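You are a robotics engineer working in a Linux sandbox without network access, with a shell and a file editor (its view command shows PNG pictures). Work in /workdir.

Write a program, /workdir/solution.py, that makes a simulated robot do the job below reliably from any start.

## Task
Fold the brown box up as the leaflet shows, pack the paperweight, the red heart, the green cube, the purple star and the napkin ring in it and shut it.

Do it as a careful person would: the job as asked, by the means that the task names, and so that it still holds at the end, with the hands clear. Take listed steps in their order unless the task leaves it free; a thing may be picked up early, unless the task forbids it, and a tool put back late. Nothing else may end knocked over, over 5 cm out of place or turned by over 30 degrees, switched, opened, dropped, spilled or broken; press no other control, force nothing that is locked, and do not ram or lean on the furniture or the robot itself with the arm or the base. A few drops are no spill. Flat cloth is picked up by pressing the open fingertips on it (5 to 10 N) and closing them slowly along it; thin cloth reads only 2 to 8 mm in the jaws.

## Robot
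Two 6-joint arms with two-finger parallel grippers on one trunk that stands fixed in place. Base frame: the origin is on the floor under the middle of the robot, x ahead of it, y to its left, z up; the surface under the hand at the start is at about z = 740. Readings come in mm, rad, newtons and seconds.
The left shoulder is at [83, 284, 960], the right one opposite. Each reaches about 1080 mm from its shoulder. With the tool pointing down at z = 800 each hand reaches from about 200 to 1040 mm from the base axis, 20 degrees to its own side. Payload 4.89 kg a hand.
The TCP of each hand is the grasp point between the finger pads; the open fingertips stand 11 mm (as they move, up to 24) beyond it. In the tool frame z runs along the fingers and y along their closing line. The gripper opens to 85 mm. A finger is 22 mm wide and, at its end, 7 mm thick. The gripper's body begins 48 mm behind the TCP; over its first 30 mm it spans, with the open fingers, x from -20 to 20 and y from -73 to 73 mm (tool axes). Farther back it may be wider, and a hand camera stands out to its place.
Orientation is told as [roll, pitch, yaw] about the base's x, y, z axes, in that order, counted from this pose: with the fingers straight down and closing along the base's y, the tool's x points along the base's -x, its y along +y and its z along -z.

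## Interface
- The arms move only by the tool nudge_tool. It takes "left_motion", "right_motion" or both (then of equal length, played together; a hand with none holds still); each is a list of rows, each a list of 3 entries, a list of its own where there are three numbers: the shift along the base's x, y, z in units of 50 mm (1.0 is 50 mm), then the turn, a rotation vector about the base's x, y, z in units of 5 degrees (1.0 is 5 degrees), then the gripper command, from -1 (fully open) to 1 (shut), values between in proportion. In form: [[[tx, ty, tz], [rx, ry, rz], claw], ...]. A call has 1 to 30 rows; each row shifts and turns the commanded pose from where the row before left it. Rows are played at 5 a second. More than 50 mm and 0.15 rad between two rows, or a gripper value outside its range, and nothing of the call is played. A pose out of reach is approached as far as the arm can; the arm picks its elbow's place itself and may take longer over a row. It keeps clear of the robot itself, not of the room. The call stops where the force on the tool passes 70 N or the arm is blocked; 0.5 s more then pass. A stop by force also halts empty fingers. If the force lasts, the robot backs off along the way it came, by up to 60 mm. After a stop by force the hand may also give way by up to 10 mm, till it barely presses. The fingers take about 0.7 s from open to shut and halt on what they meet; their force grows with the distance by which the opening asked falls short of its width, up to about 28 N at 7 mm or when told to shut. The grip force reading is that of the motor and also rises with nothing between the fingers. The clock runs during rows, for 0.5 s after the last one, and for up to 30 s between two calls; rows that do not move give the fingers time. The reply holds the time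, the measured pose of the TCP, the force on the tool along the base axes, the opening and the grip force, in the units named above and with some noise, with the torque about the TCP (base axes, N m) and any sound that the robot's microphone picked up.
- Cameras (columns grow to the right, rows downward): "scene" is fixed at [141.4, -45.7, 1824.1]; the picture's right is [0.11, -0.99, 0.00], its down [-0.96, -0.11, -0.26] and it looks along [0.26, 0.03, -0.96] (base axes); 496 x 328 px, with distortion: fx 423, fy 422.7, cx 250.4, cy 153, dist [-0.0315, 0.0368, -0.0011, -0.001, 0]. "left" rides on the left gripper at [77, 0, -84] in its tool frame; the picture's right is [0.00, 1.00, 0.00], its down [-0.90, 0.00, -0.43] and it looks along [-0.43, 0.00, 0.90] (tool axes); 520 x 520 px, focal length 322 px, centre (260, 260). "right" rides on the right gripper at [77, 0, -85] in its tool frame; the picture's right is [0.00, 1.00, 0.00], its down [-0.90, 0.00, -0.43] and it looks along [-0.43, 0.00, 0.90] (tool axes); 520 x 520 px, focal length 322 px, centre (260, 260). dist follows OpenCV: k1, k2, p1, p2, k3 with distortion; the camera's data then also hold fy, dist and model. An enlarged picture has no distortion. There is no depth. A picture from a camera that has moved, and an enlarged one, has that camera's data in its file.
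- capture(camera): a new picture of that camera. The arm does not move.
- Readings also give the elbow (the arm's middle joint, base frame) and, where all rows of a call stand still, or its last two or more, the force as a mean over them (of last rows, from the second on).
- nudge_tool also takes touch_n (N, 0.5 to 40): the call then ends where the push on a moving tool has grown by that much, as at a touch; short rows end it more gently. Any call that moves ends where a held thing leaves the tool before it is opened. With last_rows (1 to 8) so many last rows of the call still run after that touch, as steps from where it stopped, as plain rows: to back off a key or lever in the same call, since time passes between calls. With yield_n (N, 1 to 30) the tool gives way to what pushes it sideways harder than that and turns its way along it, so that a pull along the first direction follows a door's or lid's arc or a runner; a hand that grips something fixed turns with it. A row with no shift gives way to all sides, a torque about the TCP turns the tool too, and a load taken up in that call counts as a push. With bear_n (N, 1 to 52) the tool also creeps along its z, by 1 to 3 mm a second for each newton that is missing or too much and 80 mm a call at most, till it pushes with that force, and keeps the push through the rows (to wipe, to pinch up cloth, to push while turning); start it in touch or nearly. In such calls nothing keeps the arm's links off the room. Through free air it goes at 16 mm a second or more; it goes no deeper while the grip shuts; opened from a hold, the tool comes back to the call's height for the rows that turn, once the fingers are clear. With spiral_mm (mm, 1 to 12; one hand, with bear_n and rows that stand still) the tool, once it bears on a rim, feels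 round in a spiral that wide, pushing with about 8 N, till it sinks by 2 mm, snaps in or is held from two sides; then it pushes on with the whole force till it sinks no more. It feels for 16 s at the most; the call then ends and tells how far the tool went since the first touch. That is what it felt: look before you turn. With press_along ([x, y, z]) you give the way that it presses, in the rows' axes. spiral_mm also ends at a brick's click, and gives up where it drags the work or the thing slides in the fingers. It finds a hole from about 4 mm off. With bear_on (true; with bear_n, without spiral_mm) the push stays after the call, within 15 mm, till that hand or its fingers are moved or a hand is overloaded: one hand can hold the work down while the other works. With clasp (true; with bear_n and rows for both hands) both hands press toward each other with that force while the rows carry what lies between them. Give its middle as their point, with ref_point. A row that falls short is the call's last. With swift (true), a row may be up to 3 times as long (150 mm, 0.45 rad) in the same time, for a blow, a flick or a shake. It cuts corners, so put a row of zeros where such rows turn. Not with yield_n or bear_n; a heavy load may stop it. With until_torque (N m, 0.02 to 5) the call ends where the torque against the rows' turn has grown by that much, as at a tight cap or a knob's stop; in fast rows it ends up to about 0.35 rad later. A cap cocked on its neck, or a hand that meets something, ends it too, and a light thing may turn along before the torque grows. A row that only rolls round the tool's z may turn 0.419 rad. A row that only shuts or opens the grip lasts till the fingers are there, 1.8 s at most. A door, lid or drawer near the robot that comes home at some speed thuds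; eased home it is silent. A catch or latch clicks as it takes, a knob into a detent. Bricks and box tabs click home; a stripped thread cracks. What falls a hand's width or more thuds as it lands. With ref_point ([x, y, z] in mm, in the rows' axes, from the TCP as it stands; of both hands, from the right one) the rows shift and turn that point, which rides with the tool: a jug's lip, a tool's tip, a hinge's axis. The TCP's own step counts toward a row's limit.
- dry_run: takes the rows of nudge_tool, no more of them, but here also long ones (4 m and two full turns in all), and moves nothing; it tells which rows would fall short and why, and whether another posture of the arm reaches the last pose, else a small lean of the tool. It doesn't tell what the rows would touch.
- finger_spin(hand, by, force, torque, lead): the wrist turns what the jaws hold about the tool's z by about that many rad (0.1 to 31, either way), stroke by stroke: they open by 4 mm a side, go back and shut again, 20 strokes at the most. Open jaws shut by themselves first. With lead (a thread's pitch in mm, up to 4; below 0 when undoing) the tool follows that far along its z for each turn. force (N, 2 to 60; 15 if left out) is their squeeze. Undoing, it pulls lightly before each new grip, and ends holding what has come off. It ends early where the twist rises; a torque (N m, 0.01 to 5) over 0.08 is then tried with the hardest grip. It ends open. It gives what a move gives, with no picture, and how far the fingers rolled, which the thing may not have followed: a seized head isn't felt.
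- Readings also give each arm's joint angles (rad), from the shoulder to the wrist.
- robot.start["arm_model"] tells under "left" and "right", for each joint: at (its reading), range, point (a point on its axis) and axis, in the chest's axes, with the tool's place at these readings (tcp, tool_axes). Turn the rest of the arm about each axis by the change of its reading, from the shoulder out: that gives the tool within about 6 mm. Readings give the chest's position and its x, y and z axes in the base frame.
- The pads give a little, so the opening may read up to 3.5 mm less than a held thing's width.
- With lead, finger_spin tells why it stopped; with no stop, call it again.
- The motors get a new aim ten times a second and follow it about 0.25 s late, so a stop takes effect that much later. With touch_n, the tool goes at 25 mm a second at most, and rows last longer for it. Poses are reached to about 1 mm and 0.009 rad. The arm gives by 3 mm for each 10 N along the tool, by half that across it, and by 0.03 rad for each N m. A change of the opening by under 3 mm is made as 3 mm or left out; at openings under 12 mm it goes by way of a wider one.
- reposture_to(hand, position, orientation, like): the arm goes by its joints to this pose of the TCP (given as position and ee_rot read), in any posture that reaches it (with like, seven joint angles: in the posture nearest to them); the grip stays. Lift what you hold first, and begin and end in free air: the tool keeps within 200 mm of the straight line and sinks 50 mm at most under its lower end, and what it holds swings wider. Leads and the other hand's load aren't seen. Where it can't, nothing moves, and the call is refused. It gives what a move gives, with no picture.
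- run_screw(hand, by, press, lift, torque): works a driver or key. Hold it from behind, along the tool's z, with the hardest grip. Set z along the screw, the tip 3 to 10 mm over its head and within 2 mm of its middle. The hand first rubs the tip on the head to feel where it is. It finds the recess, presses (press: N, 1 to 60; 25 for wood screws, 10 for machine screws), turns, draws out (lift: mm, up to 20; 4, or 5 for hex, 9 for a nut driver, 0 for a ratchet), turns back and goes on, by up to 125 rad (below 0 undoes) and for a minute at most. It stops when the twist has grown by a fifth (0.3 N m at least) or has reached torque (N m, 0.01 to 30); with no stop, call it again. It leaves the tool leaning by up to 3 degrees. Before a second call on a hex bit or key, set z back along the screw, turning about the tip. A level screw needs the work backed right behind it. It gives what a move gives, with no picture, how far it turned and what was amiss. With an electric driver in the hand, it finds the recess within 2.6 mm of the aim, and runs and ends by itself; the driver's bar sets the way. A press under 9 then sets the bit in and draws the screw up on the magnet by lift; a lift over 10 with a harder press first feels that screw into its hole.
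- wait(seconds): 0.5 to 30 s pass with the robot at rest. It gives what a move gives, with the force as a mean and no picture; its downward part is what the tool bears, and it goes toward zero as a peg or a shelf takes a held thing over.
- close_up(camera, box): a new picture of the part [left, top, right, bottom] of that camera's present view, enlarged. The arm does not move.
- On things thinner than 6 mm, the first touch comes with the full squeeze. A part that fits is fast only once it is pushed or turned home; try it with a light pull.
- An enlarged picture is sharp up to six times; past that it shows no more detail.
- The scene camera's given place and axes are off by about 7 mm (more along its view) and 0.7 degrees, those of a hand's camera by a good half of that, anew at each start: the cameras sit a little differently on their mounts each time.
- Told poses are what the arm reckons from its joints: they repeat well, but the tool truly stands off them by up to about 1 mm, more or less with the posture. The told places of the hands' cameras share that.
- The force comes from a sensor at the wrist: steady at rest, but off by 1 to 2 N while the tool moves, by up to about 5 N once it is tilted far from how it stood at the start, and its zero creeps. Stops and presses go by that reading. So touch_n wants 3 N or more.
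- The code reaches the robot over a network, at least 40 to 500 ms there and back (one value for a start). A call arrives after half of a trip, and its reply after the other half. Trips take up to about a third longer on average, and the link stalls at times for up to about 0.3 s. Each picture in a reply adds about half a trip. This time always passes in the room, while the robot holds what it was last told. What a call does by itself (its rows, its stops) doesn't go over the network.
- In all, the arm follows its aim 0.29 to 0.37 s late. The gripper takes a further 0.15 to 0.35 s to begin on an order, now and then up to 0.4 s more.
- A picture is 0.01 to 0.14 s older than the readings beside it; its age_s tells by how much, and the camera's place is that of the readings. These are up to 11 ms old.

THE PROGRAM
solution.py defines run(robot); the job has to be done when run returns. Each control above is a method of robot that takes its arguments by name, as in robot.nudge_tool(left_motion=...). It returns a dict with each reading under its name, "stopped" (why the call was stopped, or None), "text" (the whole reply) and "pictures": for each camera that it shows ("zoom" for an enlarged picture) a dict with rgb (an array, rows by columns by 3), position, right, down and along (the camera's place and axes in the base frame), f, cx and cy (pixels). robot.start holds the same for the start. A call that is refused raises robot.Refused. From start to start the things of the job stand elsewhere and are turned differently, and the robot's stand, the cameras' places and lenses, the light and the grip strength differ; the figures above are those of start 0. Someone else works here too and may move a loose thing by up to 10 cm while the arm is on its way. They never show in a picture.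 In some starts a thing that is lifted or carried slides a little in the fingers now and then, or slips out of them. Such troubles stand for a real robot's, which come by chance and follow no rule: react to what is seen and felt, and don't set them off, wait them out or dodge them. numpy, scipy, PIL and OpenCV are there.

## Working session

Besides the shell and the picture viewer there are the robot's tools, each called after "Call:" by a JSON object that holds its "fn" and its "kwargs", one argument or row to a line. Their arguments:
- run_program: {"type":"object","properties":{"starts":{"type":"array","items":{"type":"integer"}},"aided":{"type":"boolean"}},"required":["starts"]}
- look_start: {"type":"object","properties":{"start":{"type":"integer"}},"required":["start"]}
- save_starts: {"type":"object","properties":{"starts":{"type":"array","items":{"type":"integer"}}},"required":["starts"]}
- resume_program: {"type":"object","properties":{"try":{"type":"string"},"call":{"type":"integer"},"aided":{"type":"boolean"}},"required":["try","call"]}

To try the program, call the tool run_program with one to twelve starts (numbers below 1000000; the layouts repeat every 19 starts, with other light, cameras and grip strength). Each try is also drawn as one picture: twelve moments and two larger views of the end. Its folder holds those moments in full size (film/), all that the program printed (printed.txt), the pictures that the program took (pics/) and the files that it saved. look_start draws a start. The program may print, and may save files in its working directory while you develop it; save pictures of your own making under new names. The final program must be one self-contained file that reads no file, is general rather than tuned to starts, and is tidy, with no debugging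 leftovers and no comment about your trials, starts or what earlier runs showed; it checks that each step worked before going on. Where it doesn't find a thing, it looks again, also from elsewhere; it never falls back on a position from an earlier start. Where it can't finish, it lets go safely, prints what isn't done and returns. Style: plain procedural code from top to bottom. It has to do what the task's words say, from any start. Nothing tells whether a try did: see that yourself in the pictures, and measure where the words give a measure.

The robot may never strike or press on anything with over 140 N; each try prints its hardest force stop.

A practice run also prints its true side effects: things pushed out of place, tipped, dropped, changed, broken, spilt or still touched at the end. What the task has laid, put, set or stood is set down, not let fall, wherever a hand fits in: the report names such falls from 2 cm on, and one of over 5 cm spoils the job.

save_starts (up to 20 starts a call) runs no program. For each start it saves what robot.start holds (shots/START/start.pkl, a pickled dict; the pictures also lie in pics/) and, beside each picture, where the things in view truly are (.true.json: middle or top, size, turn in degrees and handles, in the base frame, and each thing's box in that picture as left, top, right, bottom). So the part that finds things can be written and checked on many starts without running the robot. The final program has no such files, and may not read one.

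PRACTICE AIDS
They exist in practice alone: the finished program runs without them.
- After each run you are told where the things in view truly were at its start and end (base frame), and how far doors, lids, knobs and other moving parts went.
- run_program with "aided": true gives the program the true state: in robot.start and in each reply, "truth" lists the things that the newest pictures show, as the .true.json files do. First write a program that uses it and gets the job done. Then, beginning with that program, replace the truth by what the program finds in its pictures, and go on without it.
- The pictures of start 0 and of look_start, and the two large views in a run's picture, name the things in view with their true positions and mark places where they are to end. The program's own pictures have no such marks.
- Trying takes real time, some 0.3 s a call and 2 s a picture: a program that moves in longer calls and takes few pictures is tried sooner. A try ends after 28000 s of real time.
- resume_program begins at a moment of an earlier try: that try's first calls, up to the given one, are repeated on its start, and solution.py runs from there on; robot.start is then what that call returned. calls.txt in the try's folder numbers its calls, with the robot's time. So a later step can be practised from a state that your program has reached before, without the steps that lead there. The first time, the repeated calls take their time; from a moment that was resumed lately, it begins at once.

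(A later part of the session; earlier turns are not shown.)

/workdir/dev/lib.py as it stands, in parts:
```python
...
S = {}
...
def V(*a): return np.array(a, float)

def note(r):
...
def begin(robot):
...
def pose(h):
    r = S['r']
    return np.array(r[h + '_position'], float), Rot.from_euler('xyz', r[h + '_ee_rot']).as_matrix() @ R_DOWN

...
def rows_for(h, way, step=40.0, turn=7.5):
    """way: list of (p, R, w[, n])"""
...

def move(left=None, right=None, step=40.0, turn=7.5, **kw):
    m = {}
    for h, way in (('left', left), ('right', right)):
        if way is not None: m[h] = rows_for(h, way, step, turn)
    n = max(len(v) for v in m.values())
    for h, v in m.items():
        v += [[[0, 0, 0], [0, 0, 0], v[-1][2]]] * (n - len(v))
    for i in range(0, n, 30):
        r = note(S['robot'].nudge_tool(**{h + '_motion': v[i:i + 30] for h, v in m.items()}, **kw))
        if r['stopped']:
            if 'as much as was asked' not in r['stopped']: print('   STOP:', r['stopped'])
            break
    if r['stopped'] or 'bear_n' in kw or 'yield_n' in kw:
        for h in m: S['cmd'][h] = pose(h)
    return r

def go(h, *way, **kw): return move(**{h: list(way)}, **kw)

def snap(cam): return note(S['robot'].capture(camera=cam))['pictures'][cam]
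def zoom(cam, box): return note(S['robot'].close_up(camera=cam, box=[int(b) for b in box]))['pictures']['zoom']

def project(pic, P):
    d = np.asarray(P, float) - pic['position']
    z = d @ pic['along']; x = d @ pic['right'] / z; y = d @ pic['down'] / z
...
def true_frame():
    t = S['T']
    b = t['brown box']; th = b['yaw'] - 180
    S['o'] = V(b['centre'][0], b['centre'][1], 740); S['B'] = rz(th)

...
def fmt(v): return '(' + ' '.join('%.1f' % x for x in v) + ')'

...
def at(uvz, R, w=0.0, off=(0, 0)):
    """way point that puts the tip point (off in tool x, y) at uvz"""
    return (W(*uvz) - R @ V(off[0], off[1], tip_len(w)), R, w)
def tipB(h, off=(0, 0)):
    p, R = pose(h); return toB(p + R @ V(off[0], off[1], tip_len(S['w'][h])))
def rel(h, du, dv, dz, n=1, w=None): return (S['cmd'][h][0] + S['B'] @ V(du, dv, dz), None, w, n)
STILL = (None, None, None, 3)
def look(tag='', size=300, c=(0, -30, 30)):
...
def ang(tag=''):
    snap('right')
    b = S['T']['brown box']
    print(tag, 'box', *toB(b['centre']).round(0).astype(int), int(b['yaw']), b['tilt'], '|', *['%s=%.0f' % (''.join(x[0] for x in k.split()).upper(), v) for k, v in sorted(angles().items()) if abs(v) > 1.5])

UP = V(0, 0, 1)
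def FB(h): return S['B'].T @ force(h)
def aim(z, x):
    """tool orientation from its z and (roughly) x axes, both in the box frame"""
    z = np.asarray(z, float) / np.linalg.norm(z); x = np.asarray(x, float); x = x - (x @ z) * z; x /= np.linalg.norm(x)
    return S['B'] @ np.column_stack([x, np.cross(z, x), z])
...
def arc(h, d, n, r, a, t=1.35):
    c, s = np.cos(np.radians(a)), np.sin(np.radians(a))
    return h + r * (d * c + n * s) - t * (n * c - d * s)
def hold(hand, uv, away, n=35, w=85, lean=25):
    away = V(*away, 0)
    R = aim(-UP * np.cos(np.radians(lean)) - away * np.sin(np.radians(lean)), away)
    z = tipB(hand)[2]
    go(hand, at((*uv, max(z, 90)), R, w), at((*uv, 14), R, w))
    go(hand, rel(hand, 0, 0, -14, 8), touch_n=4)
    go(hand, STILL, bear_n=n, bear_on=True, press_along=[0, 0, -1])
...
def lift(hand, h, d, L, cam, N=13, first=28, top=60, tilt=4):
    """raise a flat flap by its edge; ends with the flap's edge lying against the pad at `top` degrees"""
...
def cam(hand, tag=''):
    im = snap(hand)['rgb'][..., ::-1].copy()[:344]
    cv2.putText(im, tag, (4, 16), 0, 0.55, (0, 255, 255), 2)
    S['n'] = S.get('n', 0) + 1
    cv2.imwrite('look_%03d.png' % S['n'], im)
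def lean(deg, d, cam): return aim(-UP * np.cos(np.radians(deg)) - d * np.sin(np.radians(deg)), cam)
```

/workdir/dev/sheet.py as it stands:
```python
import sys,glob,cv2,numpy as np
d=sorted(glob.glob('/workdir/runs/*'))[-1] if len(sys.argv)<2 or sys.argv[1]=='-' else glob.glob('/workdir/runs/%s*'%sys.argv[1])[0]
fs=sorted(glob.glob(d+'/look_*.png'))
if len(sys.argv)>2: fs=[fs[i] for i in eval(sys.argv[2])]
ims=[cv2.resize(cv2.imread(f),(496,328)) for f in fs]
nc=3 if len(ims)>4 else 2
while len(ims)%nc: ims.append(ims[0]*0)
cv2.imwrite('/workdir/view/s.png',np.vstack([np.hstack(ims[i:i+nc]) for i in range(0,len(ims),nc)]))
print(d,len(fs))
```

```bash
cd /workdir; ls runs/017_start3 runs/017_start3/pics; cat runs/017_start3/printed.txt; python3 dev/sheet.py 017; cat shots/3/pics/000_scene.true.json | head -c 6000
```

```text
runs/017_start3:
calls.txt
film
film.png
look_001.png
look_002.png
look_003.png
look_004.png
look_005.png
look_006.png
look_007.png
pics
printed.txt
solution.py

runs/017_start3/pics:
086_zoom.json
086_zoom.png
093_right.json
093_right.png
098_right.json
098_right.png
103_right.json
103_right.png
107_right.json
107_right.png
111_right.json
111_right.png
113_right.json
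113_right.png
114_right.json
114_right.png
117_right.json
117_right.png
119_right.json
119_right.png
121_right.json
121_right.png
124_right.json
124_right.png
126_right.json
126_right.png
128_right.json
128_right.png
130_right.json
130_right.png
131_right.json
131_right.png
132_left.json
132_left.png
135_right.json
135_right.png
137_right.json
137_right.png
139_right.json
139_right.png
141_right.json
141_right.png
144_right.json
144_right.png
146_right.json
146_right.png
148_right.json
148_right.png
149_right.json
149_right.png
150_left.json
150_left.png
153_right.json
153_right.png
154_right.json
154_right.png
155_left.json
155_left.png
hook (0.5 200.9 0.2) (-0.2 7.9 4.0) -> (0.6 177.6 66.6) (-0.5 0.8 0.5)  box 0 0 1 -172 0 | LBE=97 LFE=96 RBE=98 RFE=97 RS=85
hook (0.5 201.2 0.3) (-0.4 7.6 4.1) -> (0.6 143.6 83.8) (-0.4 0.5 0.8)  box 0 0 1 -172 0 | LBE=97 LFE=96 LS=85 RBE=98 RFE=97 RS=85 WT=5
hook (0.6 200.7 0.6) (-0.1 6.6 6.8) -> (0.3 177.6 66.3) (-0.6 0.5 0.4)  box 0 0 1 -172 0 | FW=4 LBE=97 LFE=96 RBE=98 RFE=97 RS=85 WT=6
hook (0.9 199.8 0.3) (-0.6 4.2 6.5) -> (0.5 144.0 83.8) (0.5 2.4 0.8)  box 0 0 1 -171 0 | FW=47 IW=8 LBE=97 LFE=96 RBE=98 RFE=97 RS=85 WT=18
up (0.5 1.6 1.1) box 0 -1 1 -171 0 | FW=88 IW=6 LBE=97 LFE=96 LS=85 RBE=98 RS=85 WT=14
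free box 0 -1 1 -171 0 | FW=48 IW=2 LBE=97 LS=85 RBE=98 RFE=97 RS=85 WT=8
(-1.5 1.7 1.2) box 0 -1 1 -171 0 | FW=84 IW=3 LBE=97 LFE=96 LS=85 RBE=98 RS=85 WT=10
20 (-1.2 2.5 1.8) box 0 -1 1 -171 0 | FW=91 IW=6 LBE=97 LFE=96 RBE=98 RFE=97 RS=85 WT=15
40 (-3.1 2.9 4.6) box 0 -1 1 -171 0 | FW=91 IW=12 LBE=97 LFE=99 RBE=98 RFE=98 RS=85 WT=24
60 (-1.1 2.7 5.0) box 0 -1 1 -171 0 | FW=91 IW=13 LBE=97 LFE=99 RBE=98 RFE=98 RS=85 WT=44
80 (-1.2 2.0 4.8) box 0 -1 1 -171 0 | FW=91 IW=13 LBE=97 LFE=99 RBE=98 RFE=99 RS=85 WT=66
100 (-2.0 1.3 8.7) box 0 -1 1 -171 0 | FW=91 IW=43 LBE=97 LFE=97 RBE=98 RFE=97 RS=85 WT=59
115 (-3.6 -0.2 6.7) box 0 -1 1 -171 0 | FW=91 IW=54 LBE=97 LFE=94 RBE=98 RFE=94 RS=86 WT=64
w55 55.6 (-1.5 -0.1 3.6) box 0 -1 1 -171 0 | FW=88 IW=68 LBE=97 LFE=90 RBE=98 RFE=90 RS=87 WT=66
w38 38.8 (-1.0 -3.0 1.4) box 0 -1 1 -171 0 | FW=88 IW=79 LBE=97 LFE=89 RBE=98 RFE=89 RS=87 WT=65
w25 25.2 (-1.0 -3.4 0.3) box 0 -1 1 -171 0 | FW=88 IW=91 LBE=97 LFE=89 RBE=98 RFE=89 RS=87 WT=64
   STOP: stopped in row 7 (left hand): the held thing left the tool; the commanded pose is now the measured one
w17 16.8 (-1.0 -0.5 1.9) box 0 0 1 -171 0 | FW=89 IW=104 LBE=97 LFE=90 RBE=98 RFE=90 RS=88 WT=62
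w13 13.6 (2.0 -2.1 0.0) box 0 0 1 -171 0 | FW=90 IW=110 LBE=97 LFE=90 RBE=98 RFE=90 RS=88 WT=62
   STOP: stopped in row 7 (left hand): the held thing left the tool; the commanded pose is now the measured one
w9 10.4 (1.1 -1.3 0.8) box 0 0 1 -171 0 | FW=90 IW=117 LBE=97 LFE=90 RBE=98 RFE=90 RS=88 WT=60
w0 9.2 (1.3 -0.9 0.4) box 1 0 1 -171 0 | FW=90 IW=120 LBE=97 LFE=90 RBE=98 RFE=90 RS=88 WT=60
free box 1 0 1 -171 0 | FW=52 IW=70 LBE=97 LFE=89 RBE=98 RFE=88 RS=86 WT=37
/workdir/runs/017_start3 7
{"time_s": 0.0, "things": [{"name": "brown box", "centre": [436.0, -164.0, 741.0], "size": [173.0, 183.0, 3.0], "yaw": -172.0, "tilt": 0, "foot_top_z": [740.0, 743.0], "box": [209, 122, 311, 200]}, {"name": "paperweight", "centre": [517.0, 177.0, 757.0], "size": [49.0, 42.0, 19.0], "yaw": 46.0, "tilt": 0, "foot_top_z": [748.0, 767.0], "box": [236, 54, 253, 69]}, {"name": "brown box inside", "top": [436.0, -166.0, 743.0], "size": [146.0, 146.0], "yaw": -172.0}, {"name": "red heart", "centre": [433.0, 152.0, 757.0], "size": [48.0, 44.0, 18.0], "yaw": 57.0, "tilt": 0, "foot_top_z": [748.0, 766.0], "box": [209, 64, 227, 80]}, {"name": "green cube", "centre": [453.0, 238.0, 762.0], "size": [28.0, 28.0, 28.0], "yaw": 68.0, "tilt": 0, "foot_top_z": [748.0, 776.0], "box": [211, 46, 223, 59]}, {"name": "purple star", "centre": [366.0, 214.0, 757.0], "size": [51.0, 49.0, 18.0], "yaw": 79.0, "tilt": 0, "foot_top_z": [748.0, 766.0], "box": [182, 57, 199, 73]}, {"name": "napkin ring", "centre": [389.0, 299.0, 759.0], "size": [45.0, 45.0, 22.0], "yaw": 90.0, "tilt": 0, "foot_top_z": [748.0, 770.0], "box": [183, 38, 199, 54]}, {"name": "teal t-shirt", "centre": [707.0, 518.0, 786.0], "corners": [[588.0, 450.0, 744.0], [818.0, 416.0, 743.0], [797.0, 551.0, 741.0], [633.0, 616.0, 745.0]], "top_z":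 875.0, "own_corners": [[712.0, 546.0, 786.0], [614.0, 508.0, 741.0], [690.0, 544.0, 741.0], [780.0, 399.0, 741.0]], "lies_open": 0.12, "neck": [695.0, 489.0, 747.0], "box": [230, -24, 302, 14]}, {"name": "brown box left side", "centre": [548.0, -149.0, 741.0], "moves": "turns", "axis": [0.14, -0.99, 0.0], "pivot": [522.0, -152.0, 741.0], "now": 0.0, "shut_open": [90.0, 0.0], "box": [273, 116, 330, 170]}, {"name": "brown box left back ear", "centre": [564.0, -265.0, 741.0], "handles": [[557.0, -289.0, 741.0]], "moves": "turns", "axis": [-0.99, -0.14, 0.0], "pivot": [561.0, -236.0, 741.0], "now": 0.0, "shut_open": [90.0, 0.0], "box": [312, 163, 341, 189]}, {"name": "brown box back wall", "centre": [452.0, -281.0, 741.0], "moves": "turns", "axis": [-0.99, -0.14, 0.0], "pivot": [449.0, -255.0, 741.0], "now": -0.0, "shut_open": [90.0, 0.0], "box": [244, 171, 324, 219]}, {"name": "brown box left front ear", "centre": [532.0, -32.0, 741.0], "handles": [[518.0, -11.0, 741.0]], "moves": "turns", "axis": [0.99, 0.14, 0.0], "pivot": [536.0, -61.0, 741.0], "now": -0.0, "shut_open": [90.0, 0.0], "box": [263, 103, 290, 122]}, {"name": "box leaflet", "centre": [791.0, -82.0, 873.0], "size": [420.0, 193.0, 265.0], "yaw": -93.0, "tilt": 0, "foot_top_z": [740.0, 1005.0], "box": [311, -24, 479, 169]}, {"name": "brown box front wall", "centre": [420.0, -47.0, 741.0], "moves": "turns", "axis": [0.99, 0.14, 0.0], "pivot": [423.0, -74.0, 741.0], "now": -0.0, "shut_open": [90.0, 0.0], "box": [201, 109, 272, 144]}, {"name": "brown box wall top", "centre": [415.0, -18.0, 741.0], "moves": "turns", "axis": [0.99, 0.14, 0.0], "pivot": [416.0, -21.0, 741.0], "now": -0.0, "shut_open": [90.0, 0.0], "box": [201, 108, 261, 130]}, {"name": "brown box right side", "centre": [324.0, -180.0, 741.0], "moves":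 "turns", "axis": [-0.14, 0.99, 0.0], "pivot": [350.0, -176.0, 741.0], "now": 0.0, "shut_open": [90.0, 0.0], "box": [189, 145, 243, 209]}]}
```

View /workdir/view/s.png

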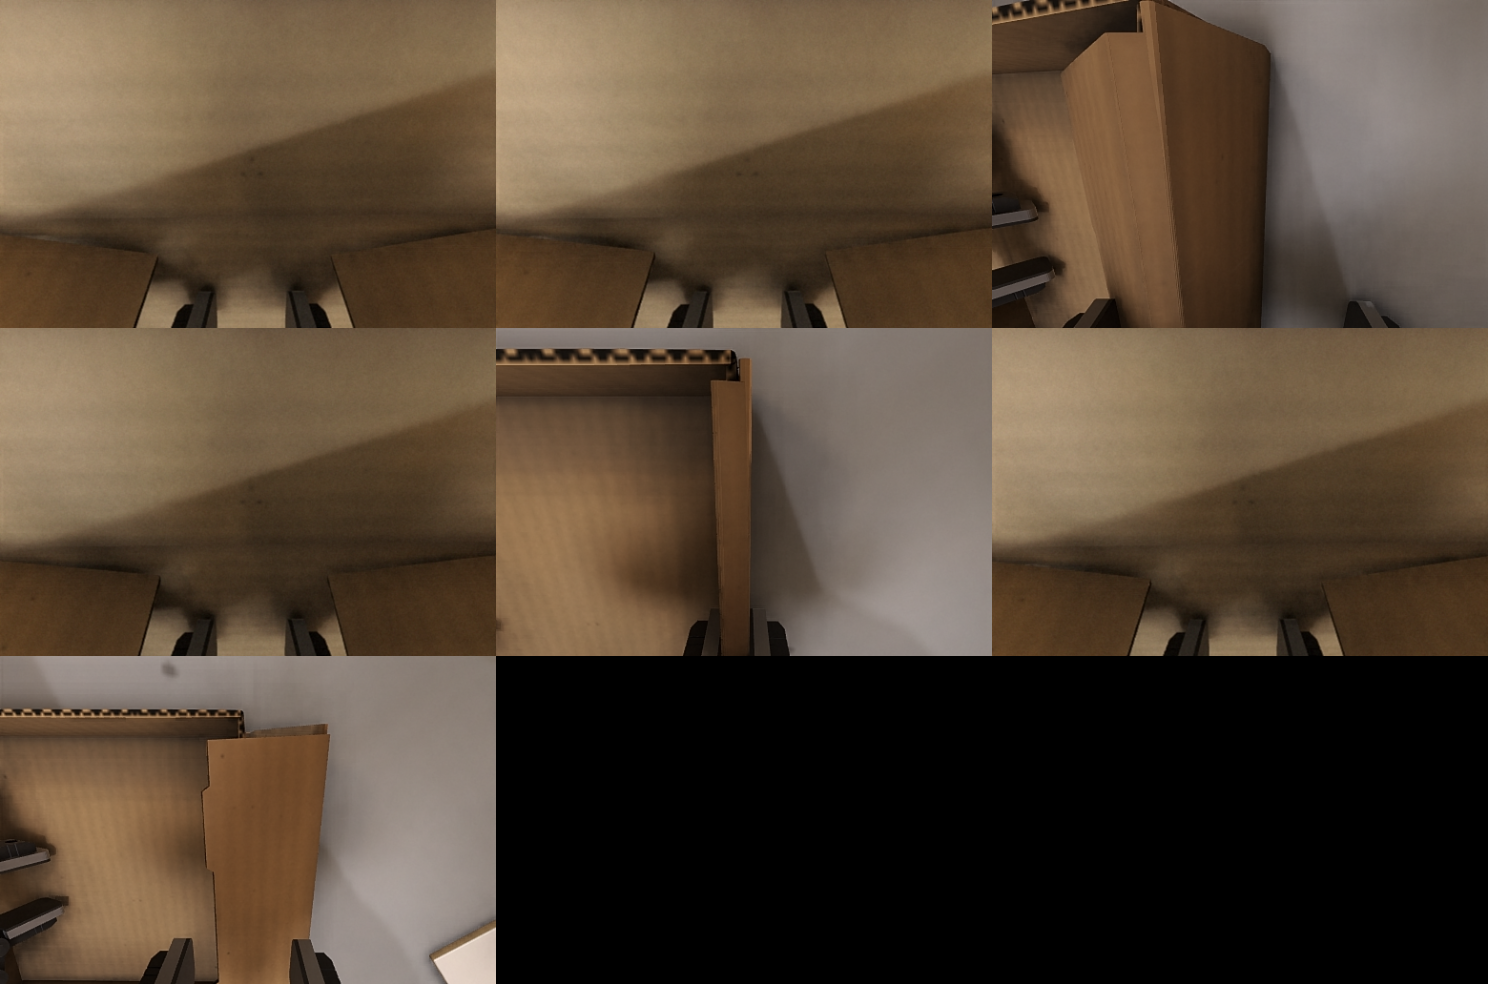

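```bash
cd /workdir; tail -32 runs/017_start3/calls.txt | cut -c1-200
python3 - <<'E'
import re
s=open('dev/lib.py').read()
old=s[s.index("def move("):s.index("def go(")]
new='''def move(left=None, right=None, step=40.0, turn=7.5, **kw):
    m = {}
    for h, way in (('left', left), ('right', right)):
        if way is not None: m[h] = rows_for(h, way, step, turn)
    n = max(len(v) for v in m.values())
    for h, v in m.items():
        v += [[[0, 0, 0], [0, 0, 0], v[-1][2]]] * (n - len(v))
    goal = {h: (*S['cmd'][h], S['w'][h]) for h in m}
    for i in range(0, n, 30):
        r = note(S['robot'].nudge_tool(**{h + '_motion': v[i:i + 30] for h, v in m.items()}, **kw))
        for l in r['text'].split('\\n'):
            if 'click' in l or 'thud' in l or 'sound' in l: print('   SOUND', l[:150])
        if r['stopped']:
            if 'as much as was asked' not in r['stopped']: print('   STOP:', r['stopped'][:70])
            break
    if r['stopped'] or 'bear_n' in kw or 'yield_n' in kw:
        for h in m: S['cmd'][h] = pose(h)
    if r['stopped'] and 'left the tool' in r['stopped']:
        return move(**{h: [goal[h] + (3,)] for h in m}, **kw)
    return r

'''
open('dev/lib.py','w').write(s.replace(old,new))
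E
cat > dev/e5.py <<'E'

def run(robot):
    begin(robot); true_frame()
    S['w']['left'] = 0
    for k in range(6):
        go('left', rel('left', 0, 0, -2.5, 2), STILL); ang('w %.1f ' % S['r']['left_width'] + fmt(tipB('left')) + fmt(FB('left')))
    cam('left')
    go('left', (None, None, 40, 4), STILL, rel('left', 0, 0, 70)); ang('free'); cam('left')
E
cat dev/lib.py dev/e5.py > solution.py
```

```text
94 201.1 s nudge_tool
95 201.4 s capture
96 203.7 s nudge_tool
97 204.0 s capture
98 206.4 s nudge_tool
99 206.8 s capture
100 209.1 s nudge_tool
101 209.4 s capture
102 211.8 s nudge_tool
103 212.1 s capture
104 212.7 s capture
105 213.2 s capture
106 215.7 s nudge_tool
107 216.1 s capture
108 218.7 s nudge_tool
109 219.0 s capture
110 221.6 s nudge_tool
111 222.0 s capture
112 225.0 s nudge_tool
113 225.4 s capture
114 227.9 s nudge_tool
115 228.2 s capture
116 232.9 s nudge_tool
117 233.3 s capture
118 235.8 s nudge_tool
119 236.2 s capture
120 236.7 s capture
121 237.2 s capture
122 240.8 s nudge_tool
123 241.1 s capture
124 241.6 s capture
125 242.1 s capture
```

Call:
{"fn": "resume_program", "kwargs": {
  "try": "017_start3",
  "call": 119,
  "aided": true
}}

```text
start 3: the program ran to its end; ended at 257 s after 16 calls; force stops 0; side effects: box is still touched; picture: runs/018_start3/film.png
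truly, at the start (base frame, mm): brown box middle [436.0, -164.0, 741.0], turned -172.0 degrees; paperweight middle [517.0, 177.0, 757.0], turned 46.0 degrees; brown box inside top [436.0, -166.0, 743.0], turned -172.0 degrees; red heart middle [433.0, 152.0, 757.0], turned 57.0 degrees; green cube middle [453.0, 238.0, 762.0], turned 68.0 degrees; purple star middle [366.0, 214.0, 757.0], turned 79.0 degrees; napkin ring middle [389.0, 299.0, 759.0], turned 90.0 degrees; teal t-shirt middle [707.0, 518.0, 786.0], its own corners (two of the hem, then the upper outer ends) [[712.0, 546.0, 786.0], [614.0, 508.0, 741.0], [690.0, 544.0, 741.0], [780.0, 399.0, 741.0]], the middle of its top edge [695.0, 489.0, 747.0], 12% lying open; brown box left side middle [548.0, -149.0, 741.0], turned to 0.0 degrees (shut 90.0, open 0.0); brown box left back ear middle [564.0, -265.0, 741.0], turned to 0.0 degrees (shut 90.0, open 0.0); brown box back wall middle [452.0, -281.0, 741.0], turned to -0.0 degrees (shut 90.0, open 0.0); brown box left front ear middle [532.0, -32.0, 741.0], turned to -0.0 degrees (shut 90.0, open 0.0); box leaflet middle [791.0, -82.0, 873.0], turned -93.0 degrees; brown box front wall middle [420.0, -47.0, 741.0], turned to -0.0 degrees (shut 90.0, open 0.0); brown box wall top middle [415.0, -18.0, 741.0], turned to -0.0 degrees (shut 90.0, open 0.0); brown box right side middle [324.0, -180.0, 741.0], turned to 0.0 degrees (shut 90.0, open 0.0)
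truly, at the end (base frame, mm): brown box middle [440.0, -165.0, 741.0], turned -171.0 degrees; brown box inside top [440.0, -166.0, 743.0], turned -171.0 degrees; green cube middle [453.0, 238.0, 762.0], turned 68.0 degrees; brown box inner wall middle [425.0, -66.0, 799.0], turned to 70.6 degrees (shut 90.0, open 0.0); brown box right back ear middle [393.0, -257.0, 770.0], turned to 97.6 degrees (shut 90.0, open 0.0); brown box wall top middle [421.0, -42.0, 787.0], turned to 36.9 degrees (shut 90.0, open 0.0); brown box left back ear middle [511.0, -239.0, 770.0], turned to 96.9 degrees (shut 90.0, open 0.0); brown box back wall middle [457.0, -281.0, 742.0], turned to 0.3 degrees (shut 90.0, open 0.0); brown box front wall middle [424.0, -58.0, 763.0], turned to 52.4 degrees (shut 90.0, open 0.0); brown box right front ear middle [368.0, -85.0, 770.0], turned to 88.4 degrees (shut 90.0, open 0.0); brown box left front ear middle [485.0, -68.0, 770.0], turned to 88.4 degrees (shut 90.0, open 0.0); brown box right side middle [352.0, -178.0, 768.0], turned to 85.5 degrees (shut 90.0, open 0.0); brown box left side middle [527.0, -151.0, 768.0], turned to 86.5 degrees (shut 90.0, open 0.0); brown box lid middle [474.0, -393.0, 742.0], turned to -0.3 degrees (shut 90.0, open 0.0); brown box right lid wing middle [373.0, -412.0, 742.0], turned to 0.0 degrees (shut 90.0, open 0.0); brown box left lid wing middle [576.0, -381.0, 742.0], turned to 0.0 degrees (shut 90.0, open 0.0)
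truly, parts that move: brown box left side turns from 90 (shut) to 0 (open) degrees: 0 at the start, 0 to 88 on the way, 86.5 at the end; brown box left back ear turns from 90 (shut) to 0 (open) degrees: 0 at the start, 0 to 97 on the way, 96.9 at the end; brown box back wall turns from 90 (shut) to 0 (open) degrees: -0 at the start, -0 to 0.3 on the way, 0.3 at the end; brown box left front ear turns from 90 (shut) to 0 (open) degrees: -0 at the start, -0 to 99.1 on the way, 88.4 at the end; brown box front wall turns from 90 (shut) to 0 (open) degrees: -0 at the start, -0 to 91 on the way, 52.4 at the end; brown box wall top turns from 90 (shut) to 0 (open) degrees: -0 at the start, -0 to 65.5 on the way, 36.9 at the end; brown box right side turns from 90 (shut) to 0 (open) degrees: 0 at the start, 0 to 88 on the way, 85.5 at the end; brown box right back ear turns from 90 (shut) to 0 (open) degrees: 97.7 at the start, 97.6 to 97.7 on the way, 97.6 at the end
w 9.2 (0.8 87.4 25.3)(0.5 0.0 4.7) box 0 0 1 -171 0 | FW=90 IW=119 LBE=97 LFE=90 LS=88 RBE=98 RFE=90 RS=88 WT=60
w 9.2 (0.8 87.4 25.2)(-0.3 1.8 11.7) box 0 0 1 -171 0 | FW=90 IW=119 LBE=97 LFE=90 LS=88 RBE=98 RFE=90 RS=88 WT=61
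w 9.2 (1.0 87.5 24.2)(-0.9 2.1 13.7) box 0 0 1 -171 0 | FW=90 IW=119 LBE=97 LFE=90 LS=88 RBE=98 RFE=90 RS=88 WT=61
w 9.2 (1.2 87.1 22.2)(0.7 1.2 14.2) box 0 0 1 -171 0 | FW=90 IW=118 LBE=97 LFE=90 LS=88 RBE=98 RFE=90 RS=88 WT=61
w 9.2 (1.2 87.1 22.2)(-0.5 3.3 22.5) box 0 0 1 -171 0 | FW=90 IW=118 LBE=97 LFE=90 LS=88 RBE=98 RFE=90 RS=88 WT=61
w 9.2 (1.2 87.2 22.2)(-1.0 4.1 25.1) box 0 -1 1 -171 0 | FW=90 IW=118 LBE=97 LFE=90 LS=88 RBE=98 RFE=90 RS=88 WT=61
free box 0 -1 1 -171 0 | FW=52 IW=71 LBE=97 LFE=88 LS=86 RBE=98 RFE=88 RS=86 WT=37
```

```bash
cd /workdir; cat > dev/e5.py <<'E'

def run(robot):
    begin(robot); true_frame()
    S['w']['left'] = 0; S['w']['right'] = 30
    R = S['cmd']['left'][1]
    go('left', (None, None, 16, 2), STILL, at((0, 88, 25), R, 16), at((-40, 88, 25), R, 16), at((-40, 88, 25), R, 11), STILL); ang('w %.1f ' % S['r']['left_width'] + fmt(tipB('left')) + fmt(FB('left')))
    S['cmd']['right'] = pose('right')
    go('right', rel('right', 0, 0, 15), rel('right', 0, 0, 100))
    R = lean(35, V(1, 0, 0), V(0, -1, 0))
    go('right', at((60, -40, 120), R, 0), at((60, 87, 90), R, 0), at((60, 87, 70), R, 0))
    go('right', rel('right', 0, 0, -14, 8), touch_n=4); ang(fmt(tipB('right')) + fmt(FB('right')))
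    for k in range(6):
        go('right', rel('right', 0, 0, -2.5, 2), STILL); ang(fmt(tipB('right')) + fmt(FB('right')))
    cam('left'); look()
    go('right', rel('right', 0, 0, 70))
    go('left', (None, None, 40, 4), STILL, rel('left', 0, 0, 70)); ang('free'); cam('left')
E
cat dev/lib.py dev/e5.py > solution.py
```

```text
(no output)
```

Call:
{"fn": "resume_program", "kwargs": {
  "try": "017_start3",
  "call": 119,
  "aided": true
}}

```text
start 3: the program ran to its end; ended at 274 s after 26 calls; force stops 0; side effects: none; picture: runs/019_start3/film.png
truly, at the start (base frame, mm): brown box middle [436.0, -164.0, 741.0], turned -172.0 degrees; paperweight middle [517.0, 177.0, 757.0], turned 46.0 degrees; brown box inside top [436.0, -166.0, 743.0], turned -172.0 degrees; red heart middle [433.0, 152.0, 757.0], turned 57.0 degrees; green cube middle [453.0, 238.0, 762.0], turned 68.0 degrees; purple star middle [366.0, 214.0, 757.0], turned 79.0 degrees; napkin ring middle [389.0, 299.0, 759.0], turned 90.0 degrees; teal t-shirt middle [707.0, 518.0, 786.0], its own corners (two of the hem, then the upper outer ends) [[712.0, 546.0, 786.0], [614.0, 508.0, 741.0], [690.0, 544.0, 741.0], [780.0, 399.0, 741.0]], the middle of its top edge [695.0, 489.0, 747.0], 12% lying open; brown box left side middle [548.0, -149.0, 741.0], turned to 0.0 degrees (shut 90.0, open 0.0); brown box left back ear middle [564.0, -265.0, 741.0], turned to 0.0 degrees (shut 90.0, open 0.0); brown box back wall middle [452.0, -281.0, 741.0], turned to -0.0 degrees (shut 90.0, open 0.0); brown box left front ear middle [532.0, -32.0, 741.0], turned to -0.0 degrees (shut 90.0, open 0.0); box leaflet middle [791.0, -82.0, 873.0], turned -93.0 degrees; brown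 box front wall middle [420.0, -47.0, 741.0], turned to -0.0 degrees (shut 90.0, open 0.0); brown box wall top middle [415.0, -18.0, 741.0], turned to -0.0 degrees (shut 90.0, open 0.0); brown box right side middle [324.0, -180.0, 741.0], turned to 0.0 degrees (shut 90.0, open 0.0)
truly, at the end (base frame, mm): brown box middle [440.0, -164.0, 742.0], turned -171.0 degrees; paperweight middle [517.0, 177.0, 757.0], turned 46.0 degrees; brown box inside top [440.0, -166.0, 743.0], turned -171.0 degrees; purple star middle [366.0, 214.0, 757.0], turned 79.0 degrees; napkin ring middle [389.0, 299.0, 759.0], turned 90.0 degrees; brown box wall top middle [427.0, -76.0, 795.0], turned to 88.0 degrees (shut 90.0, open 0.0); brown box right front ear middle [370.0, -85.0, 768.0], turned to 89.6 degrees (shut 90.0, open 0.0); brown box inner wall middle [428.0, -80.0, 769.0], turned to 91.3 degrees (shut 90.0, open 0.0); brown box front wall middle [426.0, -73.0, 768.0], turned to 89.5 degrees (shut 90.0, open 0.0); brown box left front ear middle [484.0, -68.0, 768.0], turned to 89.6 degrees (shut 90.0, open 0.0); brown box right side middle [354.0, -177.0, 768.0], turned to 89.2 degrees (shut 90.0, open 0.0); brown box left side middle [526.0, -151.0, 768.0], turned to 89.2 degrees (shut 90.0, open 0.0); brown box right back ear middle [395.0, -256.0, 768.0], turned to 97.5 degrees (shut 90.0, open 0.0); brown box left back ear middle [510.0, -239.0, 768.0], turned to 96.8 degrees (shut 90.0, open 0.0); brown box back wall middle [458.0, -281.0, 742.0], turned to -0.0 degrees (shut 90.0, open 0.0); box leaflet middle [791.0, -82.0, 873.0], turned -93.0 degrees
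truly, parts that move: brown box left side turns from 90 (shut) to 0 (open) degrees: 0 at the start, 0 to 89.2 on the way, 89.2 at the end; brown box left back ear turns from 90 (shut) to 0 (open) degrees: 0 at the start, 0 to 96.9 on the way, 96.8 at the end; brown box back wall turns from 90 (shut) to 0 (open) degrees: -0 at the start, -0.8 to 0.3 on the way, -0 at the end; brown box left front ear turns from 90 (shut) to 0 (open) degrees: -0 at the start, -0 to 89.9 on the way, 89.6 at the end; brown box front wall turns from 90 (shut) to 0 (open) degrees: -0 at the start, -0 to 90.5 on the way, 89.5 at the end; brown box wall top turns from 90 (shut) to 0 (open) degrees: -0 at the start, -0 to 89.4 on the way, 88 at the end; brown box right side turns from 90 (shut) to 0 (open) degrees: 0 at the start, 0 to 89.2 on the way, 89.2 at the end; brown box inner wall turns from 90 (shut) to 0 (open) degrees: 119.6 at the start, 91.1 to 120.2 on the way, 91.3 at the end
w 11.6 (-40.4 87.5 25.9)(1.6 -3.1 -0.4) box -1 0 1 -171 0 | FW=90 IW=120 LBE=97 LS=88 RBE=98 RFE=90 RS=88 WT=56
   STOP: stopped in row 3 (right hand): the held thing left the tool; the comma
(60.4 87.4 61.6)(-1.0 0.8 2.8) box -1 0 2 -172 0 | FW=90 IW=120 LBE=97 LFE=90 LS=88 RFE=90 RS=88 WT=57
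(60.2 87.4 60.9)(-1.4 0.6 5.9) box -1 0 2 -172 0 | FW=90 IW=119 LBE=97 LFE=90 LS=88 RFE=90 RS=88 WT=58
(60.3 87.3 60.2)(-2.6 0.1 12.2) box -1 0 2 -172 0 | FW=90 IW=117 LBE=97 LFE=90 LS=88 RFE=90 RS=88 WT=61
(60.4 87.0 59.1)(-3.7 -0.4 16.8) box 0 0 2 -171 0 | FW=90 IW=108 LBE=97 LFE=90 LS=88 RFE=90 RS=88 WT=71
   SOUND heard: click, click
(60.3 86.8 58.1)(-2.2 -0.9 19.8) box 0 0 2 -171 0 | FW=90 IW=100 LBE=97 LFE=90 LS=89 RFE=90 RS=89 WT=81
(60.4 87.0 57.9)(-3.4 -1.6 27.4) box 0 0 2 -171 0 | FW=90 IW=98 LBE=97 LFE=90 LS=89 RFE=90 RS=89 WT=82
(60.8 87.3 57.2)(-4.1 -1.8 32.7) box 0 0 2 -171 0 | FW=90 IW=93 LBE=97 LFE=90 LS=89 RFE=90 RS=89 WT=88
free box 0 0 2 -171 0 | FW=90 IW=91 LBE=97 LFE=90 LS=89 RBE=98 RFE=90 RS=89 WT=88
```

```bash
cd /workdir
ls view pics | head -50; ls runs/002_start7/pics runs/003_start8/pics | head -60; wc -l runs/019_start3/calls.txt; tail -3 runs/019_start3/calls.txt
```

```text
pics:

view:
a.png
all0.png
all1.png
ortho.png
s.png
runs/002_start7/pics:
000_left.json
000_left.png
000_right.json
000_right.png
000_scene.json
000_scene.png
001_zoom.json
001_zoom.png
002_zoom.json
002_zoom.png
003_zoom.json
003_zoom.png
004_zoom.json
004_zoom.png
005_zoom.json
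005_zoom.png
006_zoom.json
006_zoom.png

runs/003_start8/pics:
000_left.json
000_left.png
000_right.json
000_right.png
000_scene.json
000_scene.png
002_right.json
002_right.png
003_zoom.json
003_zoom.png
004_zoom.json
004_zoom.png
005_zoom.json
005_zoom.png
006_zoom.json
006_zoom.png
008_right.json
008_right.png
010_zoom.json
010_zoom.png
011_zoom.json
011_zoom.png
012_zoom.json
012_zoom.png
013_zoom.json
013_zoom.png
015_right.json
015_right.png
016_zoom.json
016_zoom.png
017_zoom.json
017_zoom.png
018_zoom.json
018_zoom.png
019_zoom.json
019_zoom.png
145 runs/019_start3/calls.txt
143 272.5 s nudge_tool
144 272.8 s capture
145 273.3 s capture
```

View /workdir/runs/003_start8/pics/002_right.png

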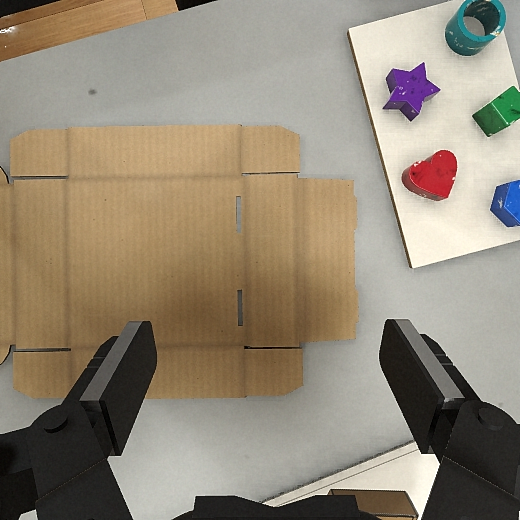

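```bash
cd /workdir; python3 -c "
import cv2,numpy as np
ims=[cv2.resize(cv2.imread('runs/003_start8/pics/%s_zoom.png'%k),(520,520)) for k in ['003','004','005','006']]
cv2.imwrite('view/a.png',np.vstack([np.hstack(ims[:2]),np.hstack(ims[2:])]))"
```

```text
(no output)
```

View /workdir/view/a.png

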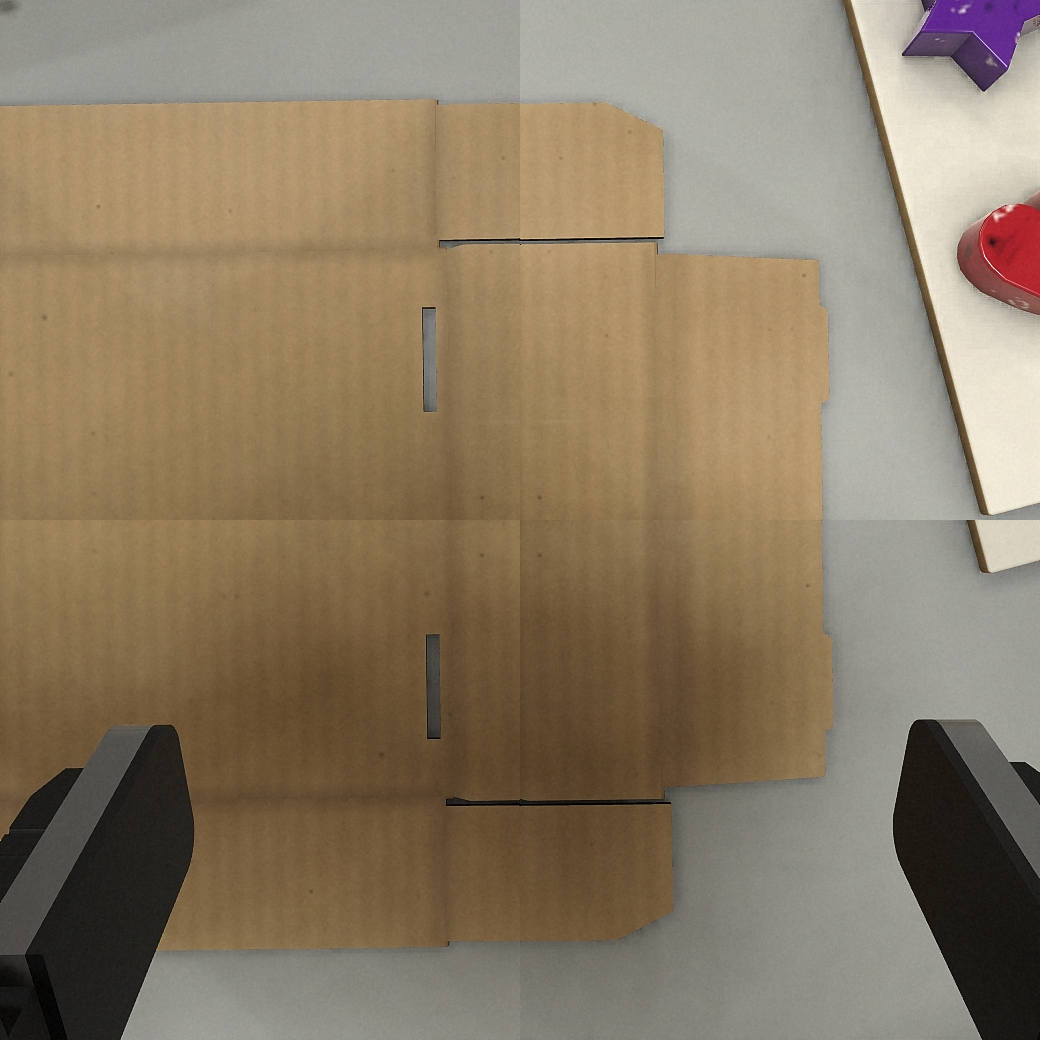

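```bash
cd /workdir; python3 -c "
import cv2,numpy as np,glob
fs=sorted(glob.glob('runs/002_start7/pics/*zoom.png'))
ims=[cv2.resize(cv2.imread(f),(600,400)) for f in fs]
cv2.imwrite('view/a.png',np.vstack([np.hstack(ims[:3]),np.hstack(ims[3:6])]))"
```

```text
(no output)
```

View /workdir/view/a.png

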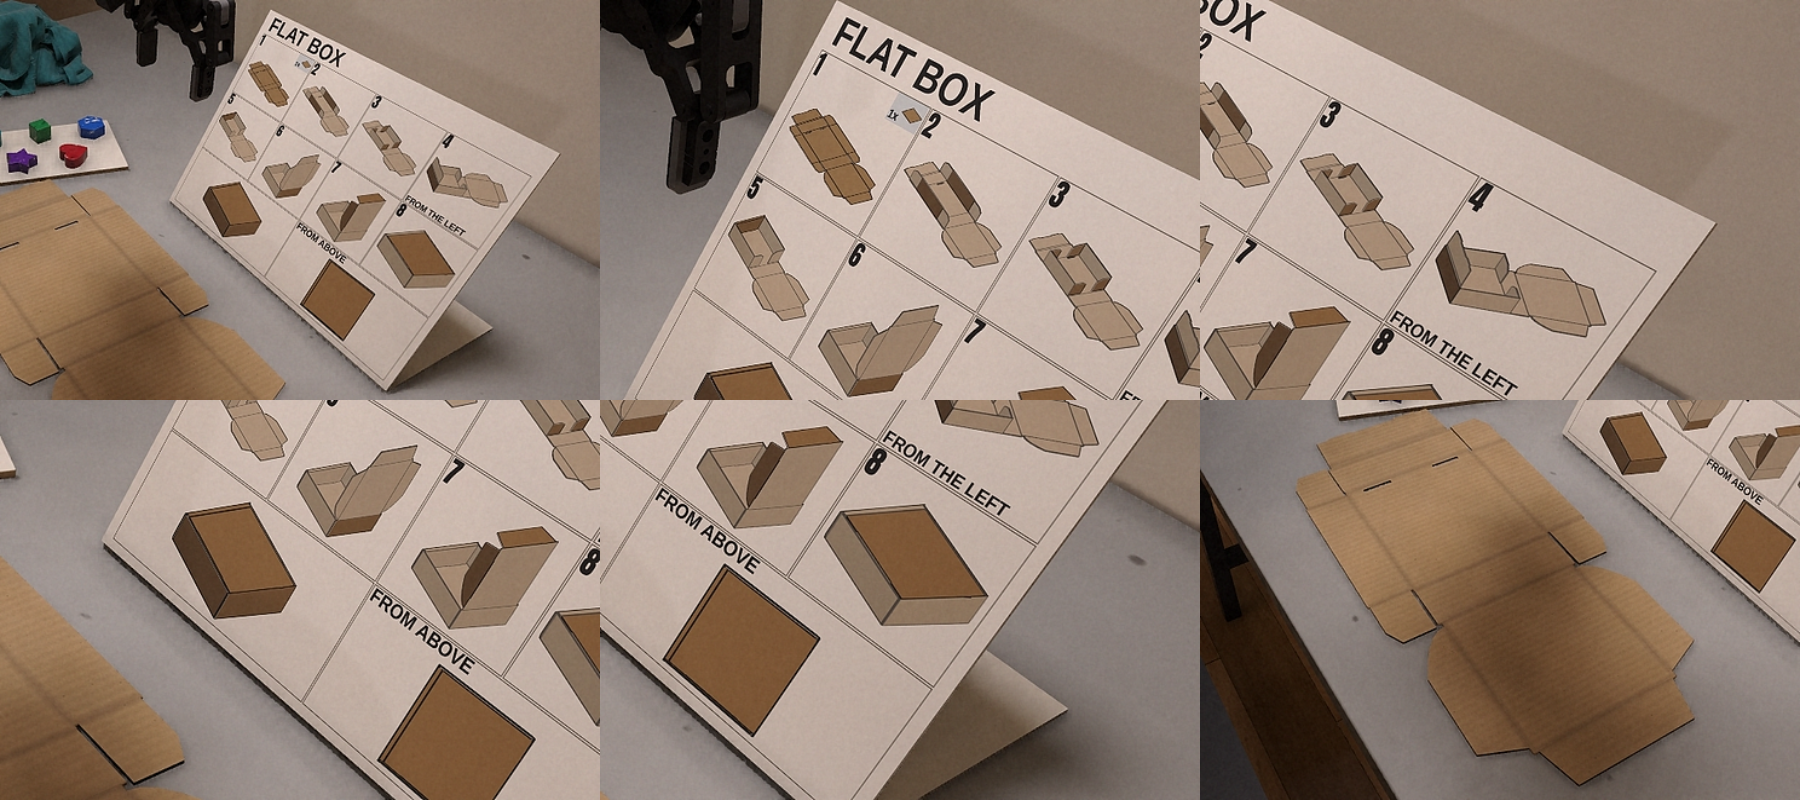

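```bash
cd /workdir
cat > dev/e6.py <<'E'

def run(robot):
    begin(robot); true_frame()
    go('right', at((0, -260, 200), aim(-UP, V(0, -1, 0)), 85))
    go('left', at((0, 0, 150), aim(-UP, V(0, 1, 0)), 30))
    hold('left', (0, -160), (0, 1), 40, w=30)
    for s in (-1, 1):
        d = V(s, 0, 0); h = V(s * 82, -255, 1.35)
        R, off = lift('right', h, d, 44.5, V(0, -1, 0))
        way = [at(arc(h, d, UP, 36, a), R, 85, off) for a in np.linspace(85, 158, 8)]
        go('right', *way); S['robot'].wait(seconds=5); ang('held ' + fmt(FB('right')))
        go('right', *way[::-2], at(h + d * 20 + UP * 45, R, 85, off), at(h + d * 20 + UP * 80, R, 85, off)); ang('free')
    d = V(0, -1, 0); h = V(0, -317.7, 1.35); c = V(1, 0, 0)
    go('right', at((0, -330, 100), lean(4, d, c), 85))
    R, off = lift('right', h, d, 43.8, c)
    way = [at(arc(h, d, UP, 36, a), R, 85, off) for a in np.linspace(85, 110, 3)]
    go('right', *way); S['robot'].wait(seconds=5); ang('held ' + fmt(FB('right')))
    go('right', *way[::-1], at(h + d * 40 + UP * 30, R, 85, off), at(h + d * 40 + UP * 80, R, 85, off)); ang('free')
    look(c=(0, -150, 30), size=400)
E
cat dev/lib.py dev/e6.py > solution.py
```

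```text
(no output)
```

Call:
{"fn": "resume_program", "kwargs": {
  "try": "019_start3",
  "call": 145,
  "aided": true
}}

```text
start 3: the program crashed; ended at 397 s after 63 calls; force stops 0; side effects: box lid is still touched; picture: runs/020_start3/film.png
truly, at the start (base frame, mm): brown box middle [436.0, -164.0, 741.0], turned -172.0 degrees; paperweight middle [517.0, 177.0, 757.0], turned 46.0 degrees; brown box inside top [436.0, -166.0, 743.0], turned -172.0 degrees; red heart middle [433.0, 152.0, 757.0], turned 57.0 degrees; green cube middle [453.0, 238.0, 762.0], turned 68.0 degrees; purple star middle [366.0, 214.0, 757.0], turned 79.0 degrees; napkin ring middle [389.0, 299.0, 759.0], turned 90.0 degrees; teal t-shirt middle [707.0, 518.0, 786.0], its own corners (two of the hem, then the upper outer ends) [[712.0, 546.0, 786.0], [614.0, 508.0, 741.0], [690.0, 544.0, 741.0], [780.0, 399.0, 741.0]], the middle of its top edge [695.0, 489.0, 747.0], 12% lying open; brown box left side middle [548.0, -149.0, 741.0], turned to 0.0 degrees (shut 90.0, open 0.0); brown box left back ear middle [564.0, -265.0, 741.0], turned to 0.0 degrees (shut 90.0, open 0.0); brown box back wall middle [452.0, -281.0, 741.0], turned to -0.0 degrees (shut 90.0, open 0.0); brown box left front ear middle [532.0, -32.0, 741.0], turned to -0.0 degrees (shut 90.0, open 0.0); box leaflet middle [791.0, -82.0, 873.0], turned -93.0 degrees; brown box front wall middle [420.0, -47.0, 741.0], turned to -0.0 degrees (shut 90.0, open 0.0); brown box wall top middle [415.0, -18.0, 741.0], turned to -0.0 degrees (shut 90.0, open 0.0); brown box right side middle [324.0, -180.0, 741.0], turned to 0.0 degrees (shut 90.0, open 0.0)
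truly, at the end (base frame, mm): brown box middle [441.0, -165.0, 742.0], turned -170.0 degrees; paperweight middle [517.0, 177.0, 757.0], turned 46.0 degrees; brown box inside top [441.0, -167.0, 743.0], turned -170.0 degrees; brown box back wall middle [462.0, -282.0, 741.0], turned to -0.2 degrees (shut 90.0, open 0.0); brown box left lid wing middle [583.0, -378.0, 742.0], turned to 0.4 degrees (shut 90.0, open 0.0); brown box lid middle [481.0, -393.0, 741.0], turned to 0.2 degrees (shut 90.0, open 0.0); brown box right back ear middle [399.0, -258.0, 768.0], turned to 97.4 degrees (shut 90.0, open 0.0); brown box left back ear middle [513.0, -239.0, 769.0], turned to 96.7 degrees (shut 90.0, open 0.0); brown box right lid wing middle [400.0, -411.0, 762.0], turned to 87.8 degrees (shut 90.0, open 0.0); brown box lid flap middle [500.0, -500.0, 742.0], turned to 0.1 degrees (shut 90.0, open 0.0); brown box right side middle [355.0, -180.0, 768.0], turned to 89.1 degrees (shut 90.0, open 0.0); brown box left side middle [527.0, -150.0, 768.0], turned to 89.1 degrees (shut 90.0, open 0.0); brown box inner wall middle [426.0, -82.0, 769.0], turned to 91.5 degrees (shut 90.0, open 0.0); brown box wall top middle [426.0, -78.0, 795.0], turned to 87.7 degrees (shut 90.0, open 0.0); brown box front wall middle [425.0, -75.0, 768.0], turned to 89.5 degrees (shut 90.0, open 0.0); brown box right front ear middle [369.0, -88.0, 768.0], turned to 89.6 degrees (shut 90.0, open 0.0)
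truly, parts that move: brown box left side turns from 90 (shut) to 0 (open) degrees: 0 at the start, 0 to 89.2 on the way, 89.1 at the end; brown box left back ear turns from 90 (shut) to 0 (open) degrees: 0 at the start, 0 to 96.9 on the way, 96.7 at the end; brown box back wall turns from 90 (shut) to 0 (open) degrees: -0 at the start, -0.8 to 0.3 on the way, -0.2 at the end; brown box left front ear turns from 90 (shut) to 0 (open) degrees: -0 at the start, -0 to -0 on the way, -0 at the end; brown box front wall turns from 90 (shut) to 0 (open) degrees: -0 at the start, -0 to 90.5 on the way, 89.5 at the end; brown box wall top turns from 90 (shut) to 0 (open) degrees: -0 at the start, -0 to 89.4 on the way, 87.7 at the end; brown box right side turns from 90 (shut) to 0 (open) degrees: 0 at the start, 0 to 89.2 on the way, 89.1 at the end; brown box inner wall turns from 90 (shut) to 0 (open) degrees: 119.6 at the start, 91.1 to 120.2 on the way, 91.5 at the end
hook (-125.9 -256.7 -0.1) (-15.2 -5.7 5.3) -> (-120.2 -256.2 20.1) (-12.4 -3.2 -1.4)  box 1 0 2 -170 0 | FW=90 IW=91 LBE=97 LS=89 L=4 RBE=97 RLW=17 RS=89 WT=88
hook (-122.4 -255.6 0.1) (-9.9 0.1 4.8) -> (-101.1 -256.3 36.3) (-12.9 -1.4 9.5)  box 1 -1 2 -170 0 | FW=90 IW=91 LBE=97 LS=89 RBE=97 RLW=56 RS=89 WT=88
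held (-0.7 -0.7 5.4) box 1 -1 2 -170 0 | FW=90 IW=91 LBE=97 LS=89 RBE=97 RLW=149 RS=89 WT=88
free box 1 -1 2 -170 0 | FW=90 IW=91 LBE=97 LS=89 RBE=97 RLW=88 RS=89 WT=88
hook (99.2 -255.5 2.9) (2.9 0.5 4.8) -> (93.0 -255.3 23.1) (0.6 0.3 0.0)  box 1 -1 2 -170 0 | FW=90 IW=91 LBE=97 LS=89 RBE=97 RLW=88 RS=89 WT=88
hook (106.2 -255.3 2.8) (3.5 0.6 5.8) -> (82.0 -254.4 34.6) (0.1 0.1 0.6)  box 1 -1 2 -170 0 | FW=90 IW=91 LBE=97 LS=89 RBE=97 RLW=88 RS=89 WT=88
hook (98.2 -254.5 2.8) (3.8 0.9 6.2) -> (91.5 -254.9 22.5) (0.6 0.3 -0.1)  box 1 -1 2 -170 0 | FW=90 IW=92 LBE=97 LS=89 RBE=97 RLW=88 RS=89 WT=88
hook (104.2 -254.4 2.8) (2.7 0.5 4.3) -> (81.4 -254.9 35.8) (0.4 -0.1 0.2)  box 1 -1 2 -170 0 | FW=90 IW=92 LBE=97 LS=89 RBE=97 RLW=88 RS=89 WT=88
Traceback (most recent call last):
  File "solution.py", line 206, in run
    R, off = lift('right', h, d, 44.5, V(0, -1, 0))
             ~~~~^^^^^^^^^^^^^^^^^^^^^^^^^^^^^^^^^^
  File "solution.py", line 170, in lift
    raise RuntimeError('hook')
RuntimeError: hook
```

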